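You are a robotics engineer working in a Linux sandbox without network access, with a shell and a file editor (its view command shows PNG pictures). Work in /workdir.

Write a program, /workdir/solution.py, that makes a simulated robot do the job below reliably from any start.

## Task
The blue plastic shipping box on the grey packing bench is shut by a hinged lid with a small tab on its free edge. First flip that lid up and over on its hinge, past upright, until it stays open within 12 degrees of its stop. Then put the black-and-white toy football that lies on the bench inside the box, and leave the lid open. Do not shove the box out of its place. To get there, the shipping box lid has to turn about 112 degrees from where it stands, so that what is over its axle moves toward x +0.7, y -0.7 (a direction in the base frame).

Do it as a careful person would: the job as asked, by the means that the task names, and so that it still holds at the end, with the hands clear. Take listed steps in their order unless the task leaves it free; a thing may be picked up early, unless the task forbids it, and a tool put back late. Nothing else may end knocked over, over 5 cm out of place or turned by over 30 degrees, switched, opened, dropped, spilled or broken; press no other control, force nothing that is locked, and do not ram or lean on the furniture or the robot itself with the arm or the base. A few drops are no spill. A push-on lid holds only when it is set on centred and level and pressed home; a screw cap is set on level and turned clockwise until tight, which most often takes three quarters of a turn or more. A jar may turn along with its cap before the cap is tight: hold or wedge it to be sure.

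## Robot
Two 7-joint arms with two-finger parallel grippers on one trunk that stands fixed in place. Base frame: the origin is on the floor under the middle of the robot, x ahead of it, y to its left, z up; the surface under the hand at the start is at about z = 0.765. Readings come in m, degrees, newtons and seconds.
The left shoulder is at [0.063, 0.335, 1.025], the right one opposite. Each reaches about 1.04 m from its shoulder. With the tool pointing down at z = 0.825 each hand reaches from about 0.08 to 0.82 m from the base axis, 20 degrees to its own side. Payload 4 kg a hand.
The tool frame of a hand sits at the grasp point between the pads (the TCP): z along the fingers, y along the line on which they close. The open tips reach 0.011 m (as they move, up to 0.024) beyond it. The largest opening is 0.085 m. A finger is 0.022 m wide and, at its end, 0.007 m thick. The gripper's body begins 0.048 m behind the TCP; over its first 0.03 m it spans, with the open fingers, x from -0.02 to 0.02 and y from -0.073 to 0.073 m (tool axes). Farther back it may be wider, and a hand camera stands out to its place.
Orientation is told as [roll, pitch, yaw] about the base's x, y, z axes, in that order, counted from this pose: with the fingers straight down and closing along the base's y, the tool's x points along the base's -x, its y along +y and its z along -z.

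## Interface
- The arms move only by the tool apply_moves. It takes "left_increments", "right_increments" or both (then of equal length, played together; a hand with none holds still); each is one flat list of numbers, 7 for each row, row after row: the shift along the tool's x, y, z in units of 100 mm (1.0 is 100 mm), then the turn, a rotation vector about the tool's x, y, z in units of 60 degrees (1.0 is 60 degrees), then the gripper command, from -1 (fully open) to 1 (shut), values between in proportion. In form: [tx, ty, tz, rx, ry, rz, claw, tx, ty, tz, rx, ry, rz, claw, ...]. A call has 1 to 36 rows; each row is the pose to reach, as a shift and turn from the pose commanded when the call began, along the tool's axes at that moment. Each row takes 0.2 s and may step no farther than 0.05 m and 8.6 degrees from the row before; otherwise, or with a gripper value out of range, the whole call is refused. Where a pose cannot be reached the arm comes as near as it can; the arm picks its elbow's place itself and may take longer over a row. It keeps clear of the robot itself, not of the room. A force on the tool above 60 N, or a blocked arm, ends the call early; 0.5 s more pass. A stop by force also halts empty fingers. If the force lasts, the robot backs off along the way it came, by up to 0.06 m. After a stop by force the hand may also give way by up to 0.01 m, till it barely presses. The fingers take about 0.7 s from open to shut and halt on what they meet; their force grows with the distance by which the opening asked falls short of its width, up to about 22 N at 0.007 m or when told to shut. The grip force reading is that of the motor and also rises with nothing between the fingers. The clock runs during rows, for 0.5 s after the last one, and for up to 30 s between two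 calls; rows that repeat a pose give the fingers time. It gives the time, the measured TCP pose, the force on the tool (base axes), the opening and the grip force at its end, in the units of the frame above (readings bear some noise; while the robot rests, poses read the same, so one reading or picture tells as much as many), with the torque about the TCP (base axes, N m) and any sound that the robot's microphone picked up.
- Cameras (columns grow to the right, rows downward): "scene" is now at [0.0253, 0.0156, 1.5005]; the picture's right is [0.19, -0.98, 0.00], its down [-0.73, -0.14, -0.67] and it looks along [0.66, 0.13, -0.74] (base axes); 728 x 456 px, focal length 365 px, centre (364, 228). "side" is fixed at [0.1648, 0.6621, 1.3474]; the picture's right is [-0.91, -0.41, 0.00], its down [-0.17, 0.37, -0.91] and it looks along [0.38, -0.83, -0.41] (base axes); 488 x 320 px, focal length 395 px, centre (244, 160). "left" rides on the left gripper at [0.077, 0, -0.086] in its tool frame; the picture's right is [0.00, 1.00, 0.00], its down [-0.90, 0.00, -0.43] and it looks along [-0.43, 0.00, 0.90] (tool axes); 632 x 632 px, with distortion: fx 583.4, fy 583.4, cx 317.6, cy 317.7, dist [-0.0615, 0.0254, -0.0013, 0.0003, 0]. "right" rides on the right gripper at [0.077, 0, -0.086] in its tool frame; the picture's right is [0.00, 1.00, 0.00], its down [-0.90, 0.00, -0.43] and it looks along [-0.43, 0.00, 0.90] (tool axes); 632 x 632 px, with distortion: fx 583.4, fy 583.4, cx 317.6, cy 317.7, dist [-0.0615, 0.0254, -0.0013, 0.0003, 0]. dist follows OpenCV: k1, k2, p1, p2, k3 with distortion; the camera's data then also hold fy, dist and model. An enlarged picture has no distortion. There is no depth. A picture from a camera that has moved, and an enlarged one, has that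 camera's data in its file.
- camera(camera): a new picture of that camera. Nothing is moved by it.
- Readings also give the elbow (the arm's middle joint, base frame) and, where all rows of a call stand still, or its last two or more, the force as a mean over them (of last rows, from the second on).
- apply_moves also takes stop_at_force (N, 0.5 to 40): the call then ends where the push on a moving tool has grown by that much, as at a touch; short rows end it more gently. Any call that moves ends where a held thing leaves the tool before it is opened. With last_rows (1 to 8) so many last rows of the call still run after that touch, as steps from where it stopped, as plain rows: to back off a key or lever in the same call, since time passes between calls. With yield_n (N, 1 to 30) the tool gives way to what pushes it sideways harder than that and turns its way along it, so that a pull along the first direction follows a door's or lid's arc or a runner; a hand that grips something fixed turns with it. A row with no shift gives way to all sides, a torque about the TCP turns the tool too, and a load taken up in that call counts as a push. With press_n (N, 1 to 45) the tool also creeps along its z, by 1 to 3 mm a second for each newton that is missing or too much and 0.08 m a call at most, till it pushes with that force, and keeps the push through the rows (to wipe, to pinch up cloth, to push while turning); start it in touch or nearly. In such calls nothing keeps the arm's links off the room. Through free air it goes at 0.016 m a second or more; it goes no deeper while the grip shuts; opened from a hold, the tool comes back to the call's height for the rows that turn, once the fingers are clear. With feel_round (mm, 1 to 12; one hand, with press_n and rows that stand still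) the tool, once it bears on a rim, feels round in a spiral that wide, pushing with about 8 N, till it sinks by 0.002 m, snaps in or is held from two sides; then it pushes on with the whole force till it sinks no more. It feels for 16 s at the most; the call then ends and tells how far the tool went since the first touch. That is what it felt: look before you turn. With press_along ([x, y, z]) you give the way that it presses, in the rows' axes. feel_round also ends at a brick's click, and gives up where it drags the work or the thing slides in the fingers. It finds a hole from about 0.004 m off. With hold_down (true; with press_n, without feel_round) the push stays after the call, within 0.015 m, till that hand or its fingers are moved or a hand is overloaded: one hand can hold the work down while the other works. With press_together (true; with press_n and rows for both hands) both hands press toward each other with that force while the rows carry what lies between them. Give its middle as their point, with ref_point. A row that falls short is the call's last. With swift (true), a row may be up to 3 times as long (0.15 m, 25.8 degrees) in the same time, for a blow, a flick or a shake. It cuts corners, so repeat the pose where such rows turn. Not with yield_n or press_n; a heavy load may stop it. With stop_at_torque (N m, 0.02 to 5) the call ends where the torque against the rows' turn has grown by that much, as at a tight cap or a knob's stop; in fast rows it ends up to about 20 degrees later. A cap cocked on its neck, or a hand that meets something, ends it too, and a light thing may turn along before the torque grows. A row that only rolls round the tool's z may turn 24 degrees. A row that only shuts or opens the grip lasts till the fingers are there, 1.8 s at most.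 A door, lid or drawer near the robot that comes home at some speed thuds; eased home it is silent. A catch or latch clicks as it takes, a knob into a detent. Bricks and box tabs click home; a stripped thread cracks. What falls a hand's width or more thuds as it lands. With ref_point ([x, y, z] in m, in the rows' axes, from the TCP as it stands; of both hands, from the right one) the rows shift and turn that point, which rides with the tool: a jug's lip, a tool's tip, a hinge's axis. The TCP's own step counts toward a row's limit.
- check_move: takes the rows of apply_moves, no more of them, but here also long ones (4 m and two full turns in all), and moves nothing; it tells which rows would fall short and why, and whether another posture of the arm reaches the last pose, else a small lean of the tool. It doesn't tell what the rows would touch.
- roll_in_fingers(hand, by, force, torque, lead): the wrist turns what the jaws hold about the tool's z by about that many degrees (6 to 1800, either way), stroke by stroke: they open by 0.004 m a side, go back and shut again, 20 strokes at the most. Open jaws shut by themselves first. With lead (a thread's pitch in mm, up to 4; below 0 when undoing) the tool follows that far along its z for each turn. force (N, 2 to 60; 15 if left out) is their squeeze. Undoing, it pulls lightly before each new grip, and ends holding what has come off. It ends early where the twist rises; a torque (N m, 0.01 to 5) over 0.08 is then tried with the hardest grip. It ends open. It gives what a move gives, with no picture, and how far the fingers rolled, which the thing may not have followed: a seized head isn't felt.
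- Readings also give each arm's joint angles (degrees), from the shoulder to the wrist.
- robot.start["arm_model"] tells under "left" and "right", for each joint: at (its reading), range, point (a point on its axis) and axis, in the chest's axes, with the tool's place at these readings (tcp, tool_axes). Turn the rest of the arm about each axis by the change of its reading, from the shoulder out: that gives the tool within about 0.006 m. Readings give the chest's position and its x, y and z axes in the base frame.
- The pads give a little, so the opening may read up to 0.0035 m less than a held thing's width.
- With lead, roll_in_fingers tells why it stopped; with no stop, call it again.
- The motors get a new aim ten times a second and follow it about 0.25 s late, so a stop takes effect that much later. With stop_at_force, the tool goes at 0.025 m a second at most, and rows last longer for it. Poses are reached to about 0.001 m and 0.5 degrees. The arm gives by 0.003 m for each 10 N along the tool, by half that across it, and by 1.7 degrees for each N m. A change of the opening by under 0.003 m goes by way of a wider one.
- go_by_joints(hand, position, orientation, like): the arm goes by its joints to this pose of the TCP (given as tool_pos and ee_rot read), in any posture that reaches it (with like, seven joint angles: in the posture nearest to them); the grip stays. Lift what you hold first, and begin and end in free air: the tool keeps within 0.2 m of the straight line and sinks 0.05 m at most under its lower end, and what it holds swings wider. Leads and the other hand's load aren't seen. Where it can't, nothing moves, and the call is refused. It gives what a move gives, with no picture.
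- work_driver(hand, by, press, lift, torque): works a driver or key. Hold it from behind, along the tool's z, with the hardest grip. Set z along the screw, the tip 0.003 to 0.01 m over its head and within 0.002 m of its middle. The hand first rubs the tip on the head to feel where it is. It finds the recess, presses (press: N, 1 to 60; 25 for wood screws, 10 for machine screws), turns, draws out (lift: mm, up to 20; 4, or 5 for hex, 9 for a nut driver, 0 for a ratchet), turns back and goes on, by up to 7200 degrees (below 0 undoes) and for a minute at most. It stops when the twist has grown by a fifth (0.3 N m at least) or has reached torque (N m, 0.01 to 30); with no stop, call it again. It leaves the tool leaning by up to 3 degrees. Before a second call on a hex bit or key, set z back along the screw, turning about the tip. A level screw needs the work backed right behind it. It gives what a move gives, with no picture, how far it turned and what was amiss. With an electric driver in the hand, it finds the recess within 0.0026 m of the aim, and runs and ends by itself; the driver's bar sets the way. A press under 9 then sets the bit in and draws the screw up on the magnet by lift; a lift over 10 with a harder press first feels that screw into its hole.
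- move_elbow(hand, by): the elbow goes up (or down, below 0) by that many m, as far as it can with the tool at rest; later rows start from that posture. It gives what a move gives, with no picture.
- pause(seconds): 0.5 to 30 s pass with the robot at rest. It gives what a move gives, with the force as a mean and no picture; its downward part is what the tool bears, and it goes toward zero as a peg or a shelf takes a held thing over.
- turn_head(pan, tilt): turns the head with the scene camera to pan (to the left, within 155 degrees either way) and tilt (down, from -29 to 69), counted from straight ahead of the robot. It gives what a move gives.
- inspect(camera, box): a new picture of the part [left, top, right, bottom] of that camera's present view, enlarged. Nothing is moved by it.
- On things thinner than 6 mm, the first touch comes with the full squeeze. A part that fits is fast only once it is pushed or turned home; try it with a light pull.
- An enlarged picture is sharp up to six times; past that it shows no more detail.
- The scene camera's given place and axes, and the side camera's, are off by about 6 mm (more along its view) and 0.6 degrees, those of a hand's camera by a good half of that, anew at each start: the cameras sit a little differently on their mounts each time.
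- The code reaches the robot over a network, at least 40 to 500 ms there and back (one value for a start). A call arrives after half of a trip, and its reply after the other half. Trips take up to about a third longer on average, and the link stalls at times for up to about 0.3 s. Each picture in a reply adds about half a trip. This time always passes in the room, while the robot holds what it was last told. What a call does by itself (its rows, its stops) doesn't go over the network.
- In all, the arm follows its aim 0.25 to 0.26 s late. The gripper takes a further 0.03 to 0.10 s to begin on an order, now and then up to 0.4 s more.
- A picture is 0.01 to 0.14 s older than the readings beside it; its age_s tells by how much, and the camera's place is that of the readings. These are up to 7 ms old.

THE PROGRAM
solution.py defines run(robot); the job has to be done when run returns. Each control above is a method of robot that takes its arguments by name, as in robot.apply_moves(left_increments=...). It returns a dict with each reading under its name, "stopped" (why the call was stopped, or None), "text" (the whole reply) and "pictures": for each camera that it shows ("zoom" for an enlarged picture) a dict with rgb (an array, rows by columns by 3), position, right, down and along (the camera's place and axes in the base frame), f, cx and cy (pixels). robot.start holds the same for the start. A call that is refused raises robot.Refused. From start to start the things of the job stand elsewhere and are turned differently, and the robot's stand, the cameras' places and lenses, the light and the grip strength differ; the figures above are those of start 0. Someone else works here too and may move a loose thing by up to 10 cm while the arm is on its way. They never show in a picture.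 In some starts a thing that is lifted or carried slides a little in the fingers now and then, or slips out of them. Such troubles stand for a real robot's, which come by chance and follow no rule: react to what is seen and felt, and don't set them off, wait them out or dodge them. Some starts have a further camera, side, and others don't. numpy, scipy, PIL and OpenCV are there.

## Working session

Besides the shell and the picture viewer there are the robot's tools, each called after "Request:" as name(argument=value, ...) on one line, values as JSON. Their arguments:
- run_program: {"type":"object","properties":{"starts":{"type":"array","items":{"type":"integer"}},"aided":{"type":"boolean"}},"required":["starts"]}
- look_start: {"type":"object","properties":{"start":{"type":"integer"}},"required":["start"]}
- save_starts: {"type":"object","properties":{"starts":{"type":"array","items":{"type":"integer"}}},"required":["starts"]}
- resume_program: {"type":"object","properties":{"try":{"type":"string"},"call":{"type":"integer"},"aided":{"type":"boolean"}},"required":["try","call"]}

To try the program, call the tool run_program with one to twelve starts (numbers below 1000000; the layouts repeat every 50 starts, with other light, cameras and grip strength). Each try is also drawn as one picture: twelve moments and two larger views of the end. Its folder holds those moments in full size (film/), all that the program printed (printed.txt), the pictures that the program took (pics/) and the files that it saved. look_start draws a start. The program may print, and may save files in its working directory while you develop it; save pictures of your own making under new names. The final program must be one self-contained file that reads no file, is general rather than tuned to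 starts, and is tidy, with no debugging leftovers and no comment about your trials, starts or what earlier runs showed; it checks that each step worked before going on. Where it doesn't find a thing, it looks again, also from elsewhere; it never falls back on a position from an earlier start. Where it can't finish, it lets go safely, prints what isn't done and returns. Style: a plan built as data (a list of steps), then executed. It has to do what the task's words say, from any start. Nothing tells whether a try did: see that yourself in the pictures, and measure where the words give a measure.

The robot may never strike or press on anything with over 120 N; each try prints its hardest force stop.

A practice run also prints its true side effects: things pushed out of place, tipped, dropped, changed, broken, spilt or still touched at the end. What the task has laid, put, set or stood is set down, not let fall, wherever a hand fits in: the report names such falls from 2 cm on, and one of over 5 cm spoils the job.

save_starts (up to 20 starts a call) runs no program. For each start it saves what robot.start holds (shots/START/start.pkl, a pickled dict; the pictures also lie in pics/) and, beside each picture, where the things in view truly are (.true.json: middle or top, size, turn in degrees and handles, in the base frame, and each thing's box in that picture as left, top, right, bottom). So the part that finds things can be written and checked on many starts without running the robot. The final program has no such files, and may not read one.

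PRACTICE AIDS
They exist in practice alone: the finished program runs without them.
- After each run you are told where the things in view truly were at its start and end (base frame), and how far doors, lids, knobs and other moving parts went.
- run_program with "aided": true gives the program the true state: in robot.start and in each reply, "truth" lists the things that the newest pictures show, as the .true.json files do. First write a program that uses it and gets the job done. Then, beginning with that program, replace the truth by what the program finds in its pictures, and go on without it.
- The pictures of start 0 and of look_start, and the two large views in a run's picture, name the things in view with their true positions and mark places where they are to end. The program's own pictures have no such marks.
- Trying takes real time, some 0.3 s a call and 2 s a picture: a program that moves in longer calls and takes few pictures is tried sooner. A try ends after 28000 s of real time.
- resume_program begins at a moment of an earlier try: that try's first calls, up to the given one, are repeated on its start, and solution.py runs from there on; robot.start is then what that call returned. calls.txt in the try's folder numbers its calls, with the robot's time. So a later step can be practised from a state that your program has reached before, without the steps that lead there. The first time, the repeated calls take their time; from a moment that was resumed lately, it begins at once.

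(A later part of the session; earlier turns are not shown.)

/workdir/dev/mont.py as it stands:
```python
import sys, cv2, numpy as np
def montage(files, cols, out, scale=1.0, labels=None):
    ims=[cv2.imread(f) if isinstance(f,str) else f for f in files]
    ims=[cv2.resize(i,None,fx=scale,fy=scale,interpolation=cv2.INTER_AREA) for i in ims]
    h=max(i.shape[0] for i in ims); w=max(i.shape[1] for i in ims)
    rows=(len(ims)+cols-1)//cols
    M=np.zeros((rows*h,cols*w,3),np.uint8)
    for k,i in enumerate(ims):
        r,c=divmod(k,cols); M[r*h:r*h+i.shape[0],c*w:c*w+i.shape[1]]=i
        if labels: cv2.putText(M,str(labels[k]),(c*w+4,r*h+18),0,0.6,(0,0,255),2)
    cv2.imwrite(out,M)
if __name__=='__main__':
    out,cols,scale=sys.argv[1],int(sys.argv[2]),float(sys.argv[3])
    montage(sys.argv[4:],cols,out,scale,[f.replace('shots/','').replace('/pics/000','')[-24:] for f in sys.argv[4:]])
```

View /workdir/dev/m1.png

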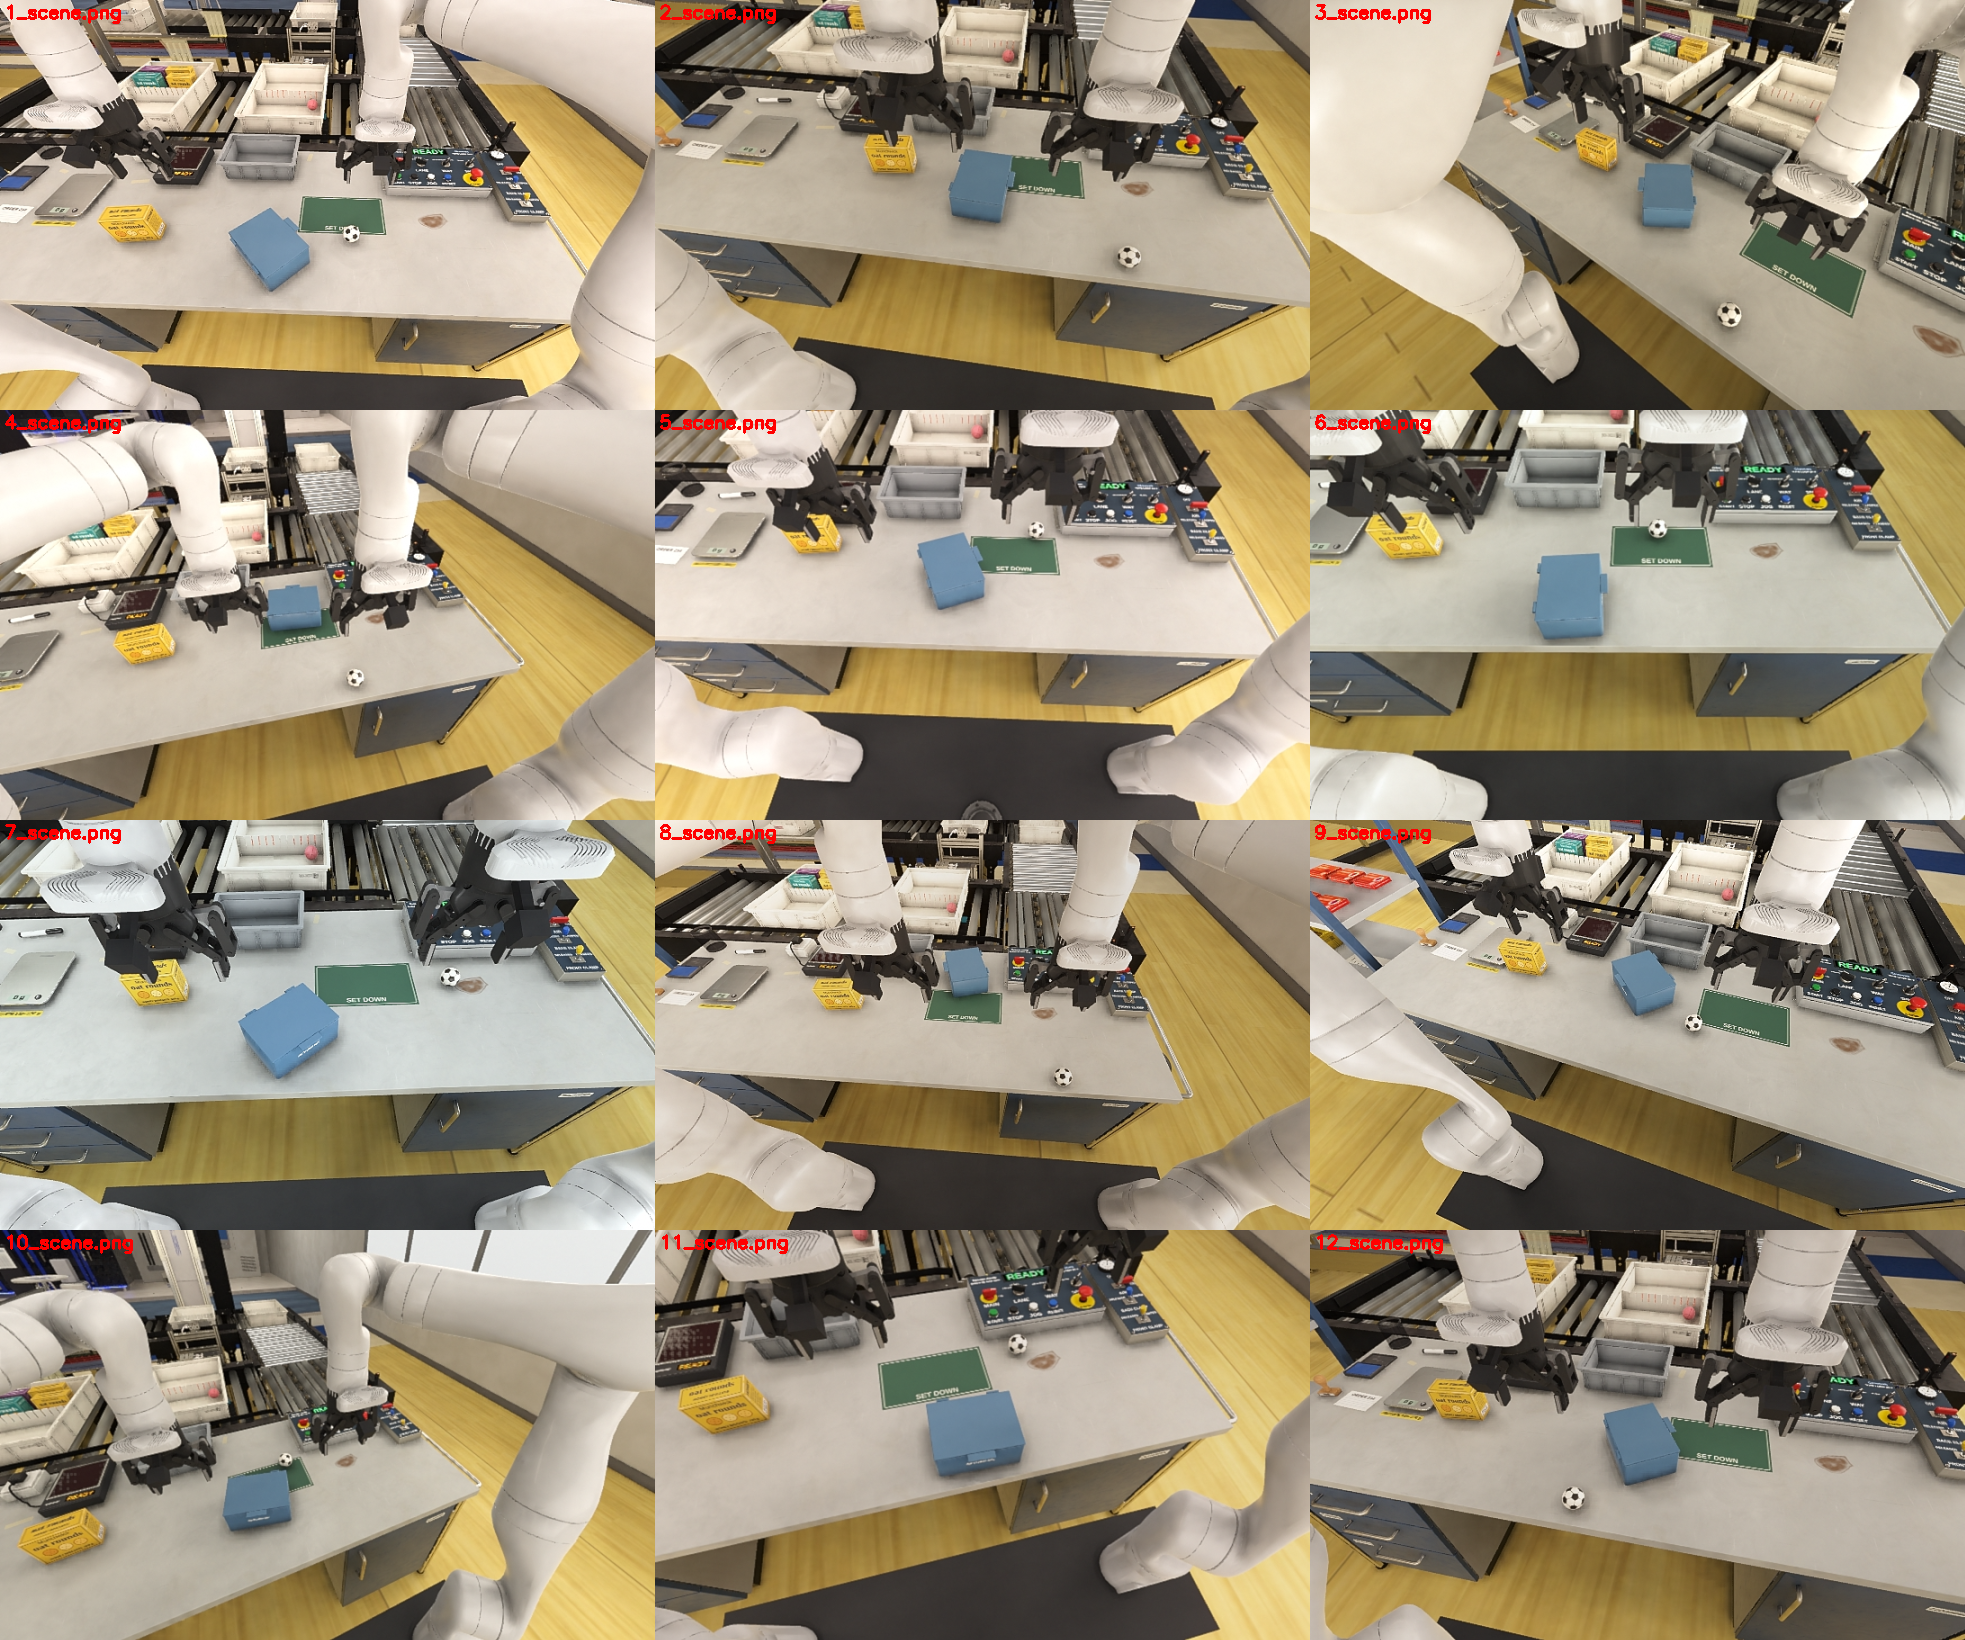

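View /workdir/dev/m2.png

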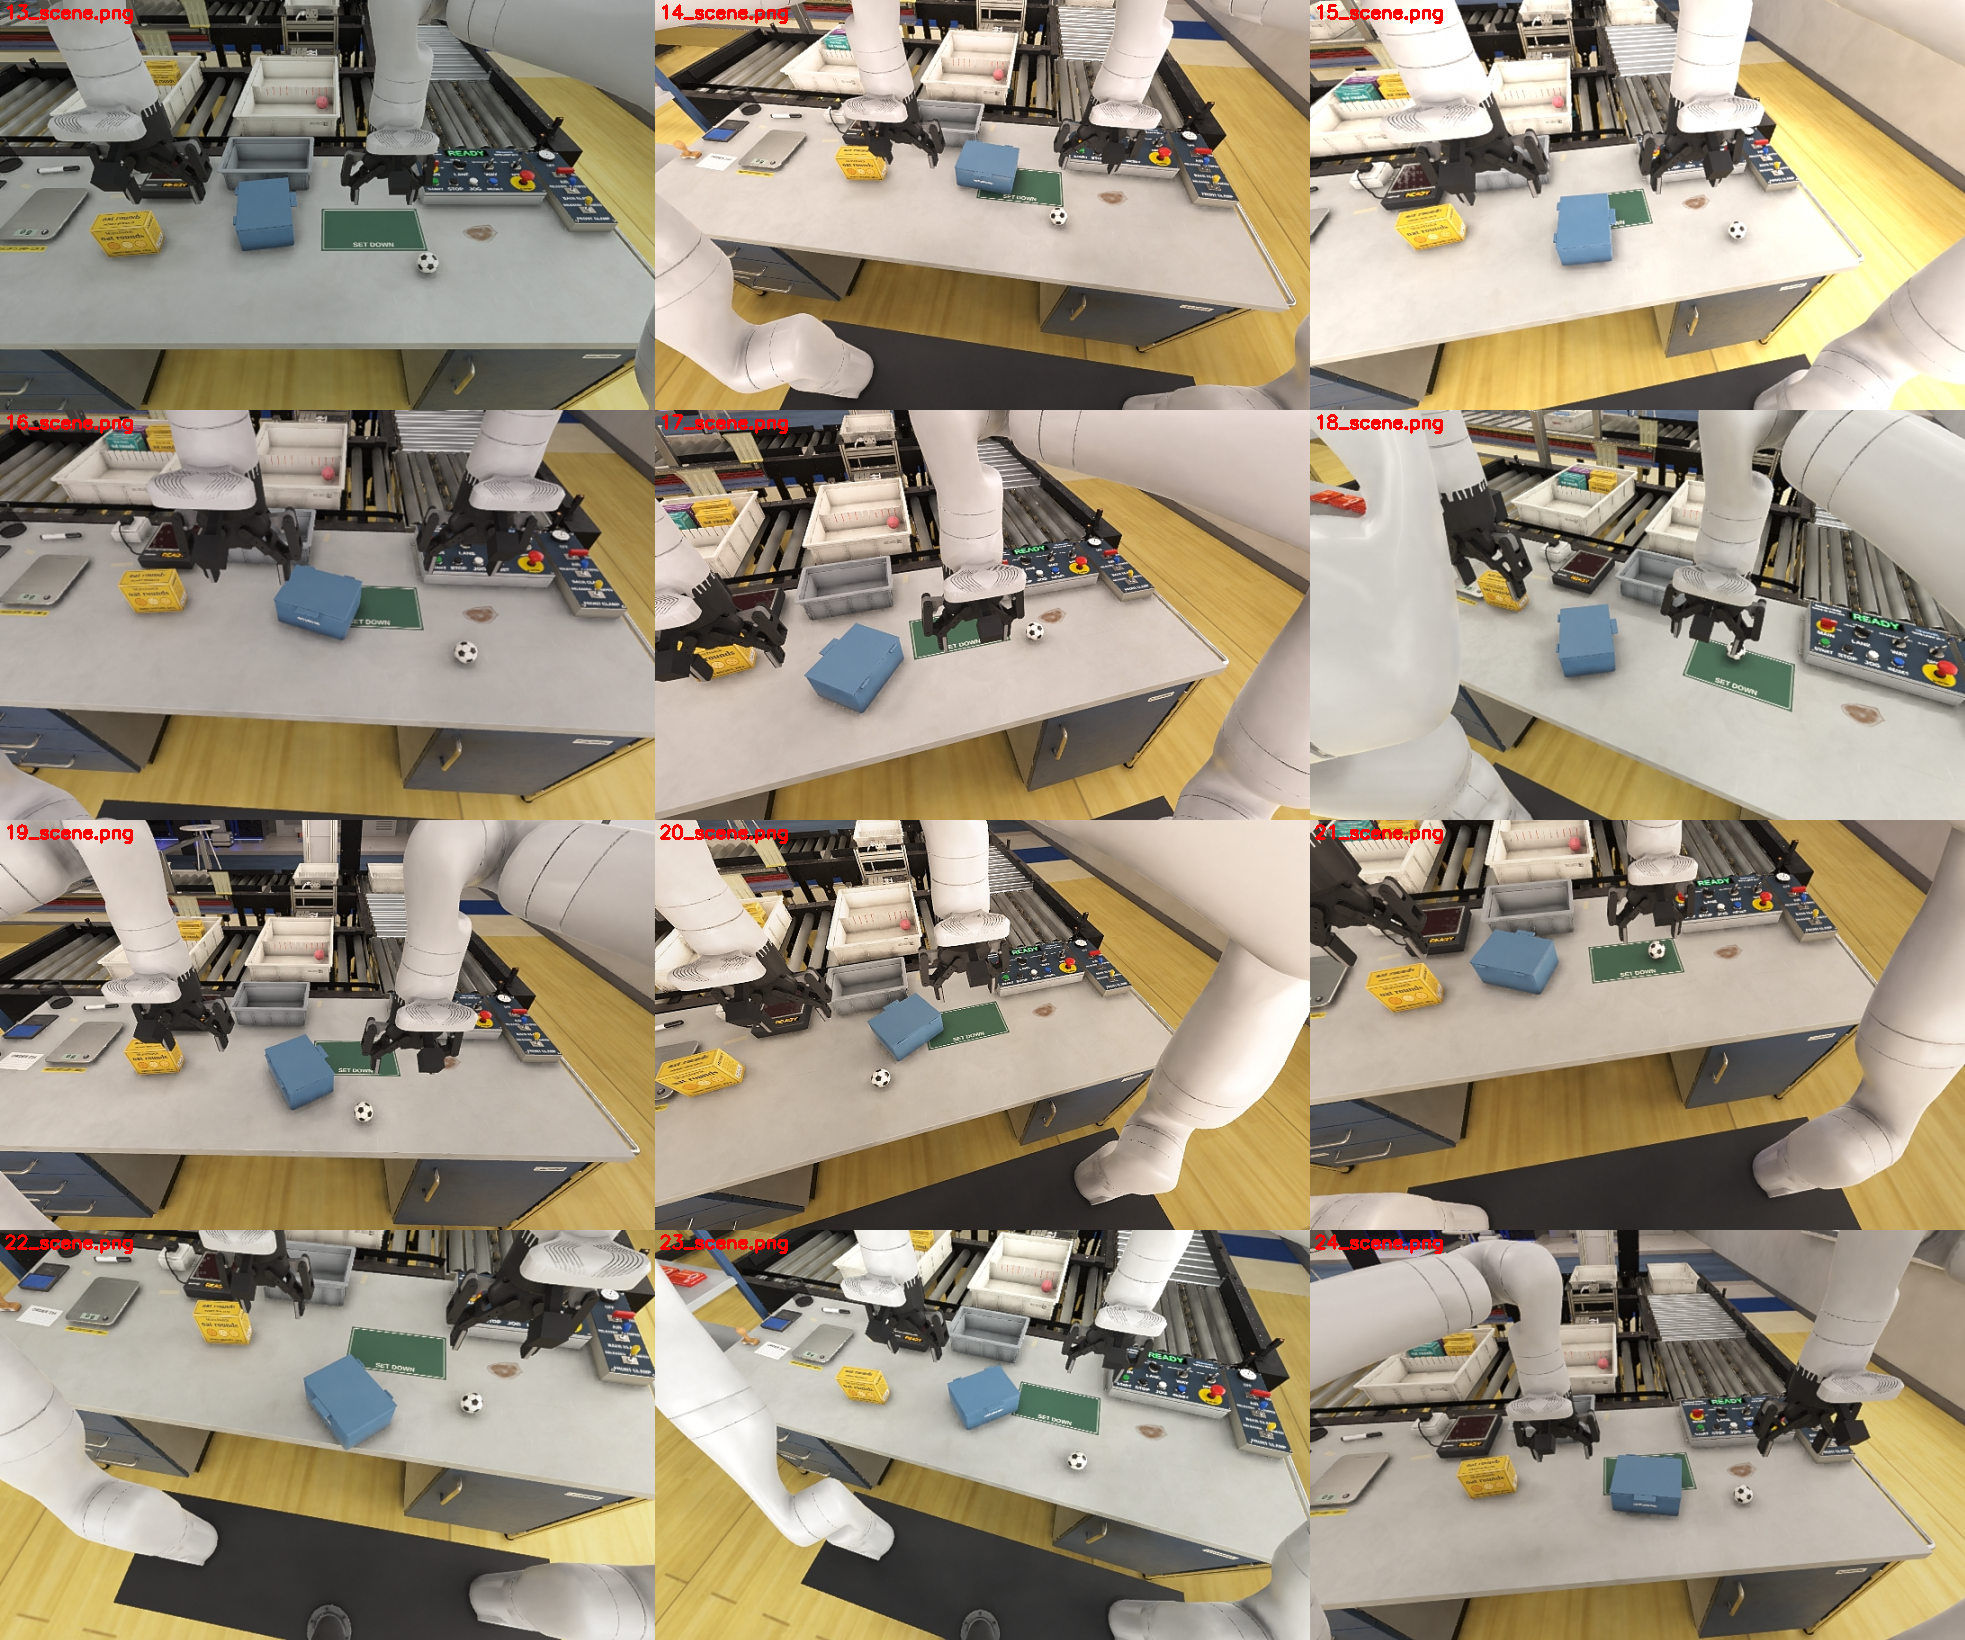

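```bash
cd /workdir; cat > dev/base.py <<'E'
import numpy as np, pickle
from scipy.spatial.transform import Rotation as Rot
DOWN=np.diag([-1.,1.,-1.])
def rot_of(rpy): return Rot.from_euler('xyz',rpy,degrees=True).as_matrix()@DOWN
def rpy_of(R): return Rot.from_matrix(R@DOWN).as_euler('xyz',degrees=True)
def unit(v): v=np.asarray(v,float); return v/np.linalg.norm(v)
def claw_for(w): return float(np.clip(1-2*w/0.085,-1,1))
class Rig:
    def __init__(s,robot):
        s.r=robot; s.last=robot.start; s.claw={'left':-1.,'right':-1.}; s.n=0
    def pose(s,h): return np.array(s.last[h+'_tool_pos']),rot_of(s.last[h+'_ee_rot'])
    def rows(s,h,path):
        p0,R0=s.pose(h); out=[]
        for p,R,c in path:
            out+=list(R0.T@(p-p0)*10)+list(Rot.from_matrix(R0.T@R).as_rotvec(degrees=True)/60)+[c]
        return [float(x) for x in out]
    def line(s,a,b,c,step=0.04,turn=7.5):
        rv=Rot.from_matrix(a[1].T@b[1]).as_rotvec()
        n=int(max(1,np.ceil(np.linalg.norm(b[0]-a[0])/step),np.ceil(np.degrees(np.linalg.norm(rv))/turn)))
        return [(a[0]+(b[0]-a[0])*k/n,a[1]@Rot.from_rotvec(rv*k/n).as_matrix(),c) for k in range(1,n+1)]
    def play(s,h,path,**kw):
        for i in range(0,len(path),36):
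            s.last=s.r.apply_moves(**{h+'_increments':s.rows(h,path[i:i+36])},**kw)
            s.claw[h]=path[i:i+36][-1][2]
            if s.last['stopped']: print('STOPPED',s.last['stopped']); break
        return s.last
    def go(s,h,p,R,c=None,step=0.04,**kw):
        c=s.claw[h] if c is None else c
        r=s.play(h,s.line(s.pose(h),(np.array(p,float),R),c,step),**kw)
        q,Q=s.pose(h)
        print(h,'go err mm',np.round((q-p)*1000,1),'deg',np.round(np.degrees(Rot.from_matrix(Q@R.T).as_rotvec()),2),'F',r[h+'_wrist_force'],'open',r[h+'_opening'],r[h+'_grip_force'],'t',r['time_s'])
        return r
    def save(s,name,o): pickle.dump(o,open(name+'.pkl','wb'))
def tool(z,x):
    z=unit(z); x=unit(np.array(x,float)-z*np.dot(x,z)); return np.column_stack([x,np.cross(z,x),z])
def truth(r):
    T={}
    t=r['truth']
    for x in (t if isinstance(t,list) else t['things']): T[x['name']]=x
    return T
CAM=np.array([0.077,0,-0.086]); CAMZ=np.array([-0.43,0,0.903])
def cam_look(R,target,dist):
    return np.array(target)-R@CAMZ*dist-R@CAM
E
cat > solution.py <<'E'
import sys; sys.path.insert(0,'/workdir/dev')
exec(open('/workdir/dev/base.py').read())
def run(robot):
    g=Rig(robot); print(robot.start['truth'])
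    T=truth(robot.start); b=T['shipping box']; l=T['shipping box lid']
    c=np.array(b['centre']); h=np.array(l['handles'][0]); f=unit((h-c)*[1,1,0]); a=np.cross([0,0,1],f)
    r=g.go('right',[0.4,-0.4,1.1],DOWN); print(r['text']); print(list(r), list(r['pictures']))
    print(robot.check_move(left_increments=[1,0,0,0,0,0,-1, -8,0,0,0,0,0,-1]))
    R=tool([0,0,-1],f)
    g.go('left',cam_look(R,c+[0,0,0.045],0.35),R); g.save('v0',robot.camera(camera='left'))
    R=tool([0,0,-1]+0.476*f,f)
    g.go('left',cam_look(R,c+[0,0,0.045],0.30),R); g.save('v1',robot.camera(camera='left'))
    g.go('left',cam_look(R,h,0.18),R); g.save('v2',robot.camera(camera='left'))
    R=tool([0,0,-1]-0.7*f,f)
    g.go('left',cam_look(R,h,0.2),R); g.save('v3',robot.camera(camera='left'))
    g.save('s3',robot.camera(camera='scene'))
    g.save('s4',robot.camera(camera='side'))
E
```

```text
(no output)
```

Request:
run_program(starts=[10], aided=true)

```text
start 10: the program ran to its end; ended at 10 s after 12 calls; force stops 0; side effects: none; picture: runs/003_start10/film.png
truly, at the start (base frame, m): shipping box lid middle [0.585, -0.025, 0.853], turned to -0.0 degrees (shut 0.0, open 112.0); toy football middle [0.757, -0.16, 0.792], turned 147.0 degrees; shipping box middle [0.588, -0.026, 0.807], turned -101.0 degrees
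truly, at the end (base frame, m): shipping box lid middle [0.585, -0.025, 0.853], turned to -0.0 degrees (shut 0.0, open 112.0); toy football middle [0.757, -0.16, 0.792], turned 147.0 degrees; shipping box middle [0.588, -0.026, 0.807], turned -101.0 degrees
truly, parts that move: shipping box lid turns from 0 (shut) to 112 (open) degrees: -0 at the start, -0 to -0 on the way, -0 at the end; start button slides from 0 (shut) to 5 (open) mm: -0 at the start, -0 to -0 on the way, -0 at the end
l_pos: [0.448, 0.1027, 1.1155]
left_ee_rot: [0.0, 0.0, 0.0]
left_wrist_force: [-0.3, 0.0, 0.3]
left_moment: [0.01, 0.0, 0.02]
left_opening: 0.0853
left_grip_force: 0.1
left_joint angles: [14.5, 20.6, -24.6, 70.2, 8.4, 90.8, 142.5]
left_elbow: [0.2033, 0.2995, 1.4191]
right_tool_pos: [0.3999, -0.4003, 1.0992]
right_ee_rot: [0.1, 0.0, 0.0]
right_wrist_force: [0.1, 0.3, -0.2]
right_moment: [-0.03, -0.03, 0.0]
right_opening: 0.085
right_grip_force: 0.0
right_joint angles: [-72.3, 27.2, -91.9, 90.2, 27.1, 90.6, 160.5]
right_elbow: [0.1049, -0.5103, 1.4018]
right joints allow a turn about the tool's z of: [360.0, -50.0]
chest position: [-0.0001, 0.0002, 1.0248]
chest axes: [[1.0, -0.0001, 0.0], [0.0001, 1.0, 0.0], [0.0, 0.0, 1.0]]
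head pan, tilt: [-22.6, 39.3]
['stopped', 'text', 'time_s', 'left_tool_pos', 'left_ee_rot', 'left_wrist_force', 'left_moment', 'left_opening', 'left_grip_force', 'left_joint angles', 'left_elbow', 'right_tool_pos', 'right_ee_rot', 'right_wrist_force', 'right_moment', 'right_opening', 'right_grip_force', 'right_joint angles', 'right_elbow', "right joints allow a turn about the tool's z of", 'chest position', 'chest axes', 'head pan, tilt', 'truth', 'pictures'] []
{'stopped': None, 'text': 'left hand would fall short: row 2 (row 2: joint 6 at its end (1 is at the shoulder); short by 0.617 m and 0.0 degrees; no clear posture reaches the last pose from here)', 'left hand would fall short': 'row 2 (row 2: joint 6 at its end (1 is at the shoulder); short by 0.617 m and 0.0 degrees; no clear posture reaches the last pose from here)', 'truth': [{'name': 'shipping box lid', 'centre': [0.585, -0.025, 0.853], 'handles': [[0.504, -0.009, 0.853]], 'moves': 'turns', 'axis': [0.2, 0.98, 0.0], 'pivot': [0.665, -0.042, 0.852], 'now': -0.0, 'shut_open': [0.0, 112.0]}, {'name': 'toy football', 'centre': [0.757, -0.16, 0.792], 'size': [0.055, 0.055, 0.055], 'yaw': 147.0, 'tilt': 0, 'foot_top_z': [0.765, 0.82]}, {'name': 'shipping box', 'centre': [0.588, -0.026, 0.807], 'size': [0.2, 0.15, 0.085], 'yaw': -101.0, 'tilt': 0, 'foot_top_z': [0.765, 0.85]}], 'pictures': {}}
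left go err mm [ 0.5 -0.2 -0.6] deg [ 0.04  0.2  -0.16] F [-1.2, -0.3, 0.8] open 0.0853 0.0 t 3.2
left go err mm [-69.8  14.8  25.8] deg [ -3.6  -16.98   0.3 ] F [1.1, 0.4, -0.5] open 0.0853 0.0 t 5.2
left go err mm [-0.4  1.4 11.9] deg [-0.66 -1.86  0.07] F [0.2, 0.4, 0.0] open 0.0853 0.0 t 6.7
left go err mm [-1.3 -0.  -0.2] deg [ 0.36  0.12 -0.13] F [0.2, -0.8, 0.3] open 0.0853 0.1 t 9.6
```

```bash
cd /workdir; ls -R runs/003_start10; cat runs/003_start10/calls.txt; python3 dev/mont.py dev/m1.png 3 1 runs/003_start10/pics/*.png
```

```text
runs/003_start10:
calls.txt
film
film.png
pics
printed.txt
s3.pkl
s4.pkl
solution.py
v0.pkl
v1.pkl
v2.pkl
v3.pkl

runs/003_start10/film:
00_0s.png
01_0s.png
02_5s.png
03_5s.png
04_5s.png
05_5s.png
06_10s.png
07_10s.png
08_10s.png
09_10s.png
10_10s.png
11_10s.png

runs/003_start10/pics:
000_left.json
000_left.png
000_right.json
000_right.png
000_scene.json
000_scene.png
000_side.json
000_side.png
004_left.json
004_left.png
007_left.json
007_left.png
009_left.json
009_left.png
011_left.json
011_left.png
012_scene.json
012_scene.png
013_side.json
013_side.png
1 1.8 s apply_moves
2 1.8 s check_move
3 3.2 s apply_moves
4 3.3 s camera
5 5.2 s apply_moves
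6 5.2 s camera
7 6.7 s apply_moves
8 6.7 s camera
9 9.6 s apply_moves
10 9.7 s camera
11 9.8 s camera
12 9.9 s camera
```

View /workdir/dev/m1.png

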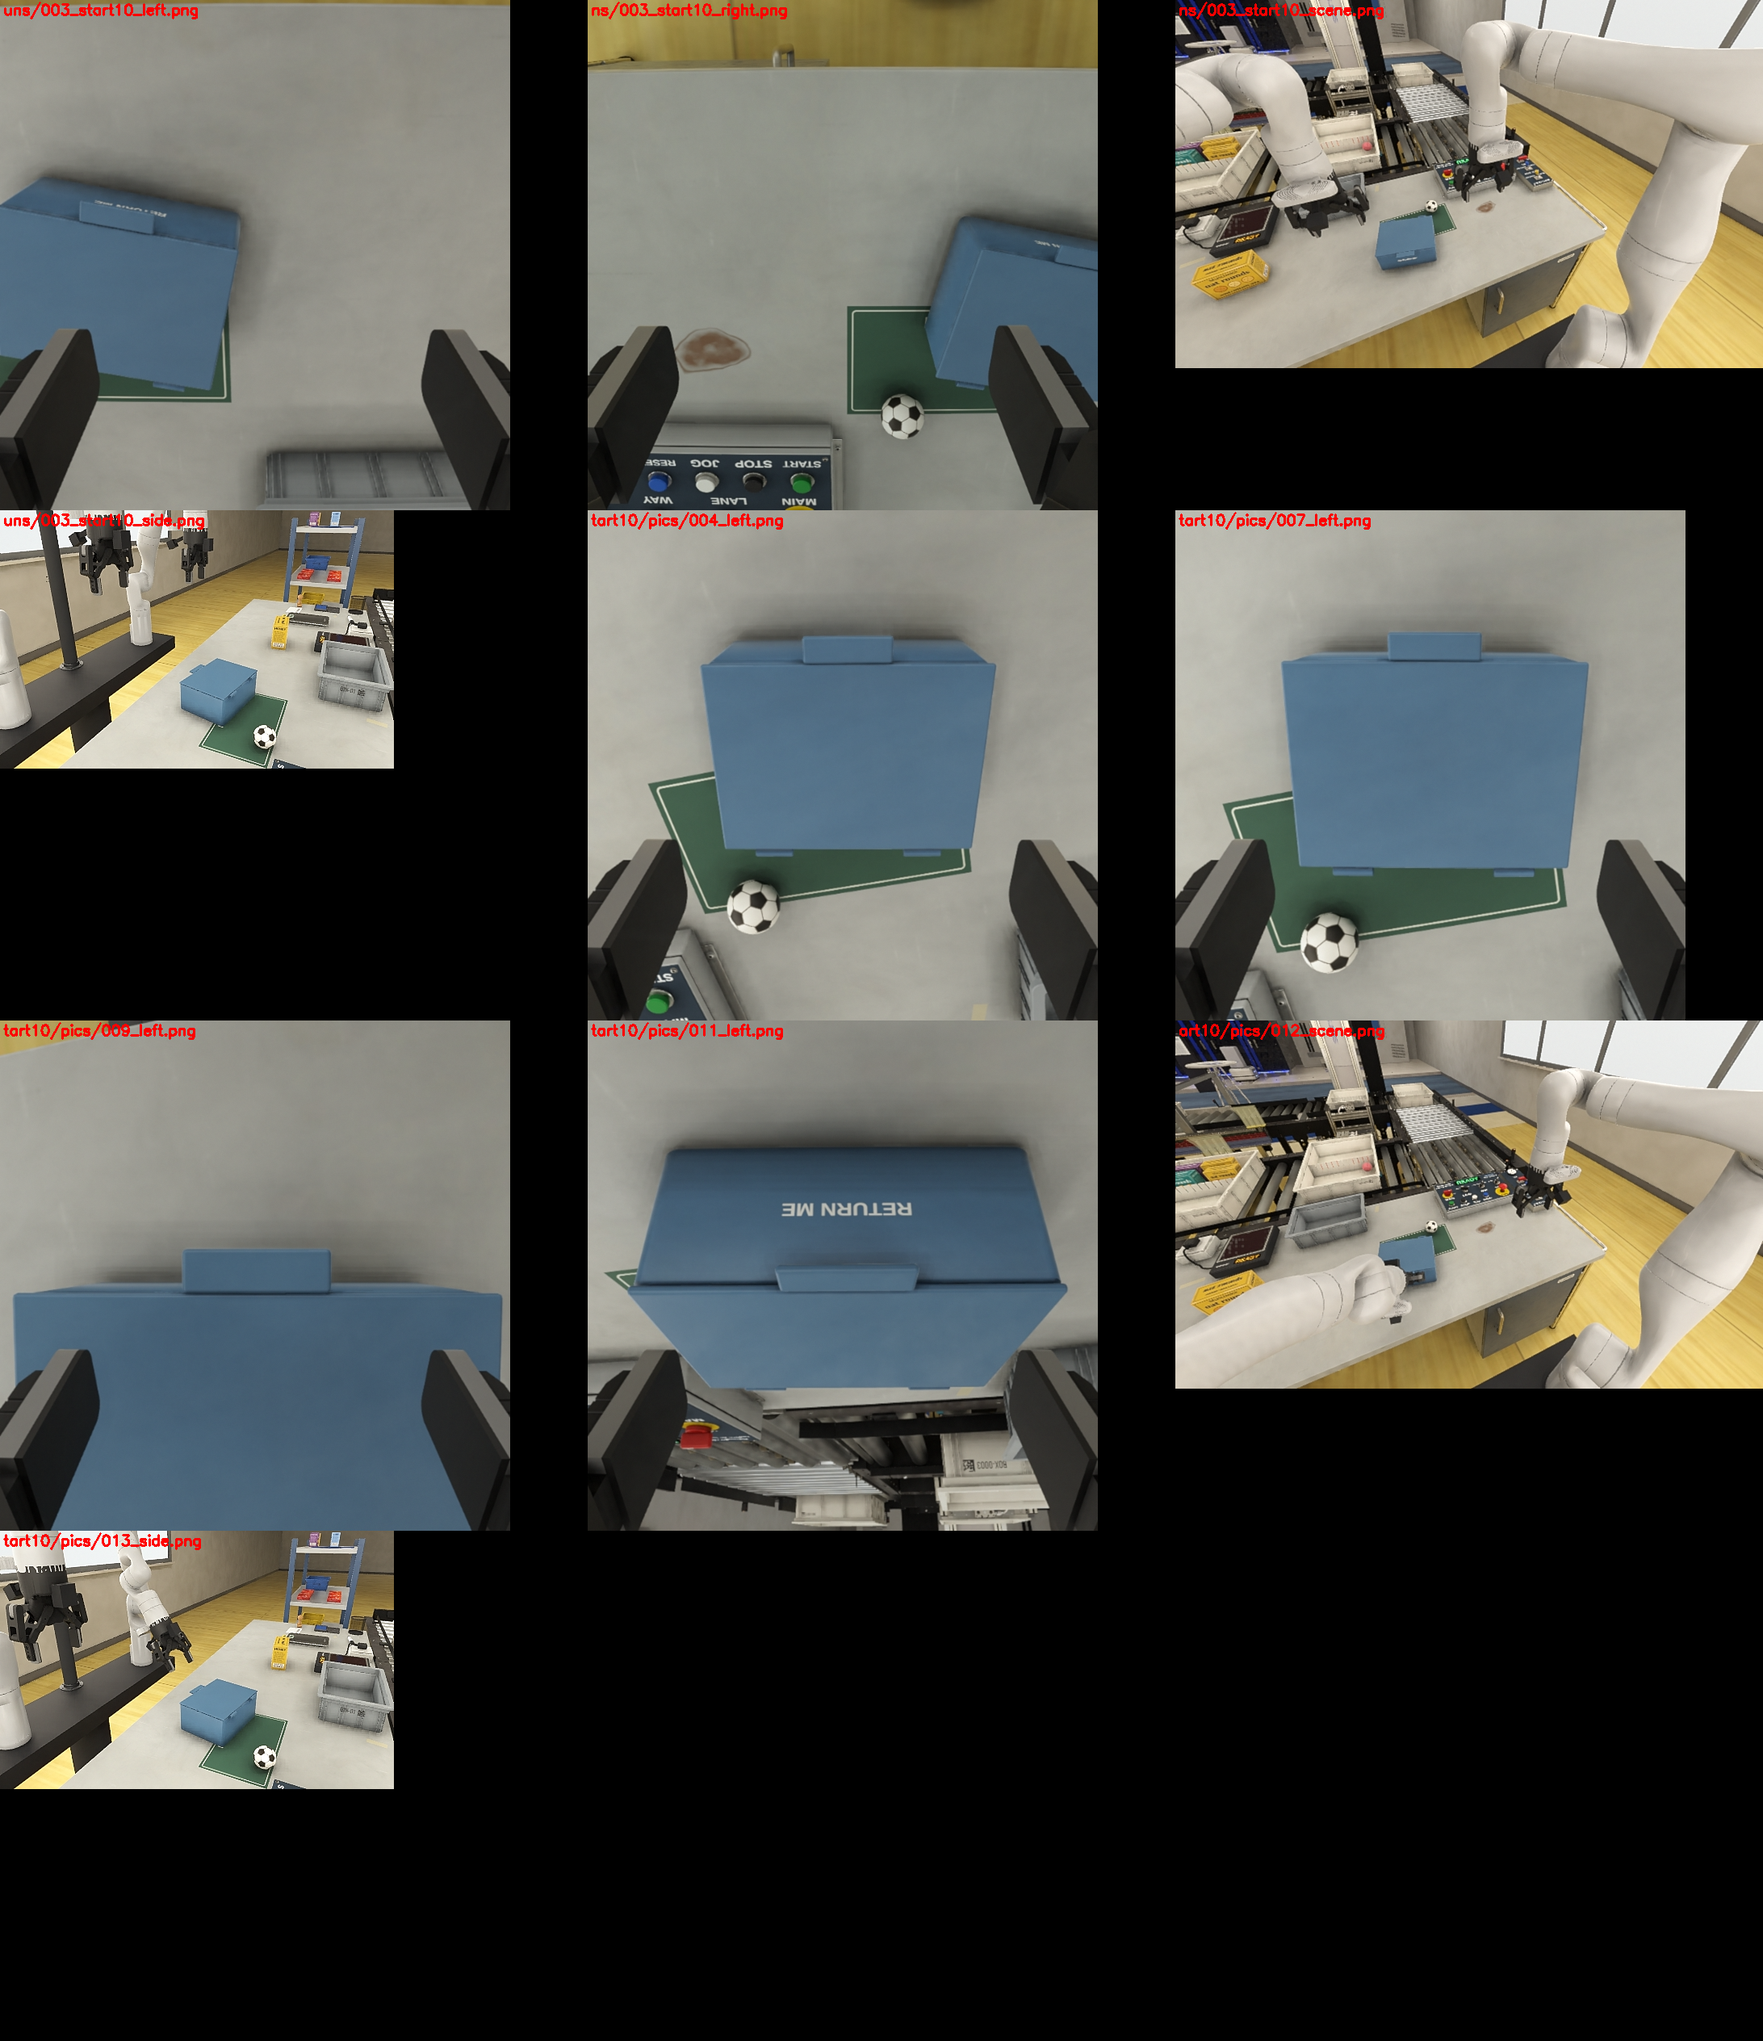

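```bash
cd /workdir; cat > dev/vis0.py <<'E'
import numpy as np, cv2, pickle
def project(pic,P):
    d=np.asarray(P,float)-pic['position']
    z=d@pic['along']; x=d@pic['right']/z; y=d@pic['down']/z
    if 'dist' in pic and pic['dist'] is not None:
        k1,k2,p1,p2,k3=pic['dist']; r2=x*x+y*y; g=1+r2*(k1+r2*(k2+r2*k3))
        x,y=x*g+2*p1*x*y+p2*(r2+2*x*x),y*g+p1*(r2+2*y*y)+2*p2*x*y
    return np.stack([pic['f']*x+pic['cx'],pic.get('fy',pic['f'])*y+pic['cy']],-1)
def ray(pic,uv):
    K=np.array([[pic['f'],0,pic['cx']],[0,pic.get('fy',pic['f']),pic['cy']],[0,0,1]])
    n=cv2.undistortPoints(np.array(uv,float).reshape(-1,1,2),K,np.array(pic.get('dist',np.zeros(5)),float)).reshape(-1,2)
    d=n[:,:1]*pic['right']+n[:,1:]*pic['down']+pic['along']
    return d/np.linalg.norm(d,axis=1,keepdims=True)
def rectify(pic,o,ex,ey,xr,yr,res):
    X,Y=np.meshgrid(np.arange(*xr,res),np.arange(*yr,res))
    uv=project(pic,o+X[...,None]*ex+Y[...,None]*ey).astype(np.float32)
    return cv2.remap(pic['rgb'],uv[...,0],uv[...,1],cv2.INTER_CUBIC)
E
cat > dev/meas.py <<'E'
import sys; sys.path.insert(0,'dev')
from vis0 import *
c=np.array([0.588,-0.026,0.856]); yaw=np.radians(-101.3); a=np.array([np.cos(yaw),np.sin(yaw),0]); f=np.array([np.sin(yaw),-np.cos(yaw),0])
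print(f)
for n in ['v0','v1','v2','v3']:
    pic=pickle.load(open(f'runs/003_start10/{n}.pkl','rb'))['pictures']['left']
    print(n,pic['f'],pic['cx'],pic['cy'],pic['dist'],(pic['position']-c)@np.array([a,f,[0,0,1]]).T)
    im=rectify(pic,c,a,f,(-0.12,0.12),(-0.11,0.11),0.00025).astype(float)
    g=cv2.GaussianBlur(im.sum(2),(0,0),1)
    def edges(p,off):
        d=np.abs(np.gradient(p)); i=[k for k in range(2,len(d)-2) if d[k]==d[k-2:k+3].max() and d[k]>2.0]
        return [(round(off+k*0.25,1),int(np.gradient(p)[k])) for k in i]
    print(' along f at a=0  ',edges(g[:,460:500].mean(1),-110))
    print(' along f at a=60 ',edges(g[:,700:740].mean(1),-110))
    print(' along a at f=0  ',edges(g[420:460].mean(0),-120))
    print(' along a at f=88 ',edges(g[780:800].mean(0),-120))
    print(' along a at f=-81',edges(g[112:118].mean(0),-120))
pic=pickle.load(open(f'runs/003_start10/v3.pkl','rb'))['pictures']['left']
p2=pickle.load(open(f'runs/003_start10/v2.pkl','rb'))['pictures']['left']
A=cv2.resize(pic['rgb'][270:370,180:460],None,fx=4,fy=4,interpolation=cv2.INTER_CUBIC);B=cv2.resize(p2['rgb'][260:360,180:460],None,fx=4,fy=4,interpolation=cv2.INTER_CUBIC)
cv2.imwrite('dev/m1.png',np.vstack([A,B])[...,::-1])
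E
python3 dev/meas.py
```

```text
[-0.98061466  0.19594614  0.        ]
v0 583.4 317.6 317.7 [-0.0615  0.0254 -0.0013  0.0003  0.    ] [-2.61388312e-04  1.50264140e-01  3.11300000e-01]
 along f at a=0   [(-108.2, -40), (-70.8, 29), (77.5, -28), (78.8, 20), (94.5, 8), (95.8, -13), (101.0, 2), (103.8, 3), (106.5, 2), (108.5, 2)]
 along f at a=60  [(-107.8, -5), (-77.5, 23), (-73.8, -9), (-70.0, 17), (76.5, 7), (77.8, -8), (79.5, -8), (81.2, 6), (93.2, -8), (97.0, 5), (98.2, 5), (101.0, 6), (103.8, 6), (106.0, 2), (108.8, 2)]
 along a at f=0   [(-112.8, -2), (-102.2, 2), (-100.8, -27), (-99.5, 7), (96.2, 15), (97.8, -10), (101.5, 2), (103.2, 2), (105.0, 2), (107.8, 2), (113.8, 2)]
 along a at f=88  [(-87.8, -2), (-85.0, -4), (-82.2, -2), (-31.2, -7), (-30.2, 9), (26.5, 7), (28.0, -8), (77.2, 2), (79.5, 3), (80.8, 3), (82.5, 3)]
 along a at f=-81 [(-100.8, -51), (-99.0, 2), (-96.2, 71), (-94.5, -66)]
v1 583.4 317.6 317.7 [-0.0615  0.0254 -0.0013  0.0003  0.    ] [-0.00101815  0.10360798  0.3068    ]
 along f at a=0   [(-71.0, 29), (77.2, -38), (78.8, 32), (94.0, 8), (95.8, 10), (96.8, -3), (103.0, 3), (105.2, 2)]
 along f at a=60  [(-100.5, 2), (-78.0, 19), (-74.0, -8), (-72.0, -10), (-70.5, 27), (76.2, 8), (78.2, -7), (81.8, 8), (83.5, -21), (86.5, 6), (88.0, 6), (90.5, 6), (93.5, 5), (95.5, 2)]
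 along a at f=0   [(-108.0, -2), (-100.8, -25), (-99.8, 8), (96.5, 17)]
 along a at f=88  [(-78.5, -2), (-76.8, -2), (-75.0, -2), (-72.5, -2), (-71.2, -2), (-33.8, 4), (-31.2, -9), (-30.2, 11), (26.5, 11), (28.2, -24), (66.5, 2), (68.5, 3), (72.0, 3), (76.0, 2), (83.5, 2), (92.0, 2)]
 along a at f=-81 [(-98.5, -54), (-94.0, 70), (-92.2, -73), (118.8, -29)]
v2 583.4 317.6 317.7 [-0.0615  0.0254 -0.0013  0.0003  0.    ] [-0.00240831  0.09052679  0.1868    ]
 along f at a=0   [(-20.8, 100), (75.2, -3), (76.8, -41), (78.0, 25), (93.8, 11), (95.0, 9), (97.8, 2), (99.5, 4), (101.5, 2), (106.2, 3)]
 along f at a=60  [(-21.2, 101), (23.8, -2), (24.8, -2), (76.0, 9), (77.5, -17), (78.8, 12), (80.0, 12), (81.5, -15), (84.2, 4), (86.2, 6), (88.0, 5), (92.8, 2)]
 along a at f=0   [(-106.0, 26), (-104.0, -6), (-99.2, 5), (-81.8, 9), (-79.5, 9), (73.8, -12), (74.5, -12), (75.5, -13), (92.2, -5), (95.8, 2), (97.5, 6), (105.2, -26)]
 along a at f=88  [(-103.5, 139), (-61.8, -2), (-31.0, -13), (-30.2, 12), (26.8, 11), (28.2, -16), (56.2, 2), (58.2, 2), (61.5, 2), (63.0, 3), (72.5, 2), (79.8, 2), (102.2, -167)]
 along a at f=-81 []
v3 583.4 317.6 317.7 [-0.0615  0.0254 -0.0013  0.0003  0.    ] [-0.00059444  0.26138349  0.0955    ]
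 along f at a=0   [(-64.2, -12), (78.8, -11), (81.0, 20), (82.5, -2), (96.0, -3), (98.2, 4), (99.5, -10), (102.2, -5), (104.2, -2)]
 along f at a=60  [(-101.2, -2), (-100.0, -2), (-76.8, 2), (-74.8, 2), (-68.8, -9), (-64.0, 5), (78.5, -3), (80.8, 6), (82.5, -11), (87.0, -19), (89.5, 13), (91.0, 17)]
 along a at f=0   [(-113.0, -7), (-110.8, -7), (-102.0, 18), (-99.0, 12), (94.5, 14), (95.5, -37), (97.8, -18), (107.5, 8), (110.0, 8), (118.5, 3)]
 along a at f=88  [(-108.5, 47), (-95.2, -8), (-92.2, -30), (-52.8, -2), (-37.0, -2), (-30.5, 46), (26.5, 20), (27.8, -73), (34.2, 2), (88.0, 12), (89.5, -10), (91.8, 54), (93.0, -52), (95.5, 46), (110.2, -53)]
 along a at f=-81 [(-118.8, -36), (-117.2, 41), (-114.5, 2), (-110.8, 3), (-107.2, 4), (-91.8, 2), (-82.5, -3), (-81.2, 3), (-49.2, 2), (21.5, -2), (48.5, -2), (53.2, -2), (57.8, -2), (60.8, -3), (62.5, -3), (64.5, -22), (66.2, 2), (67.2, -4), (70.8, -4), (74.0, 3), (77.0, 7), (78.8, 2), (84.2, 2), (111.0, -28), (113.8, 28), (117.8, -50)]
```

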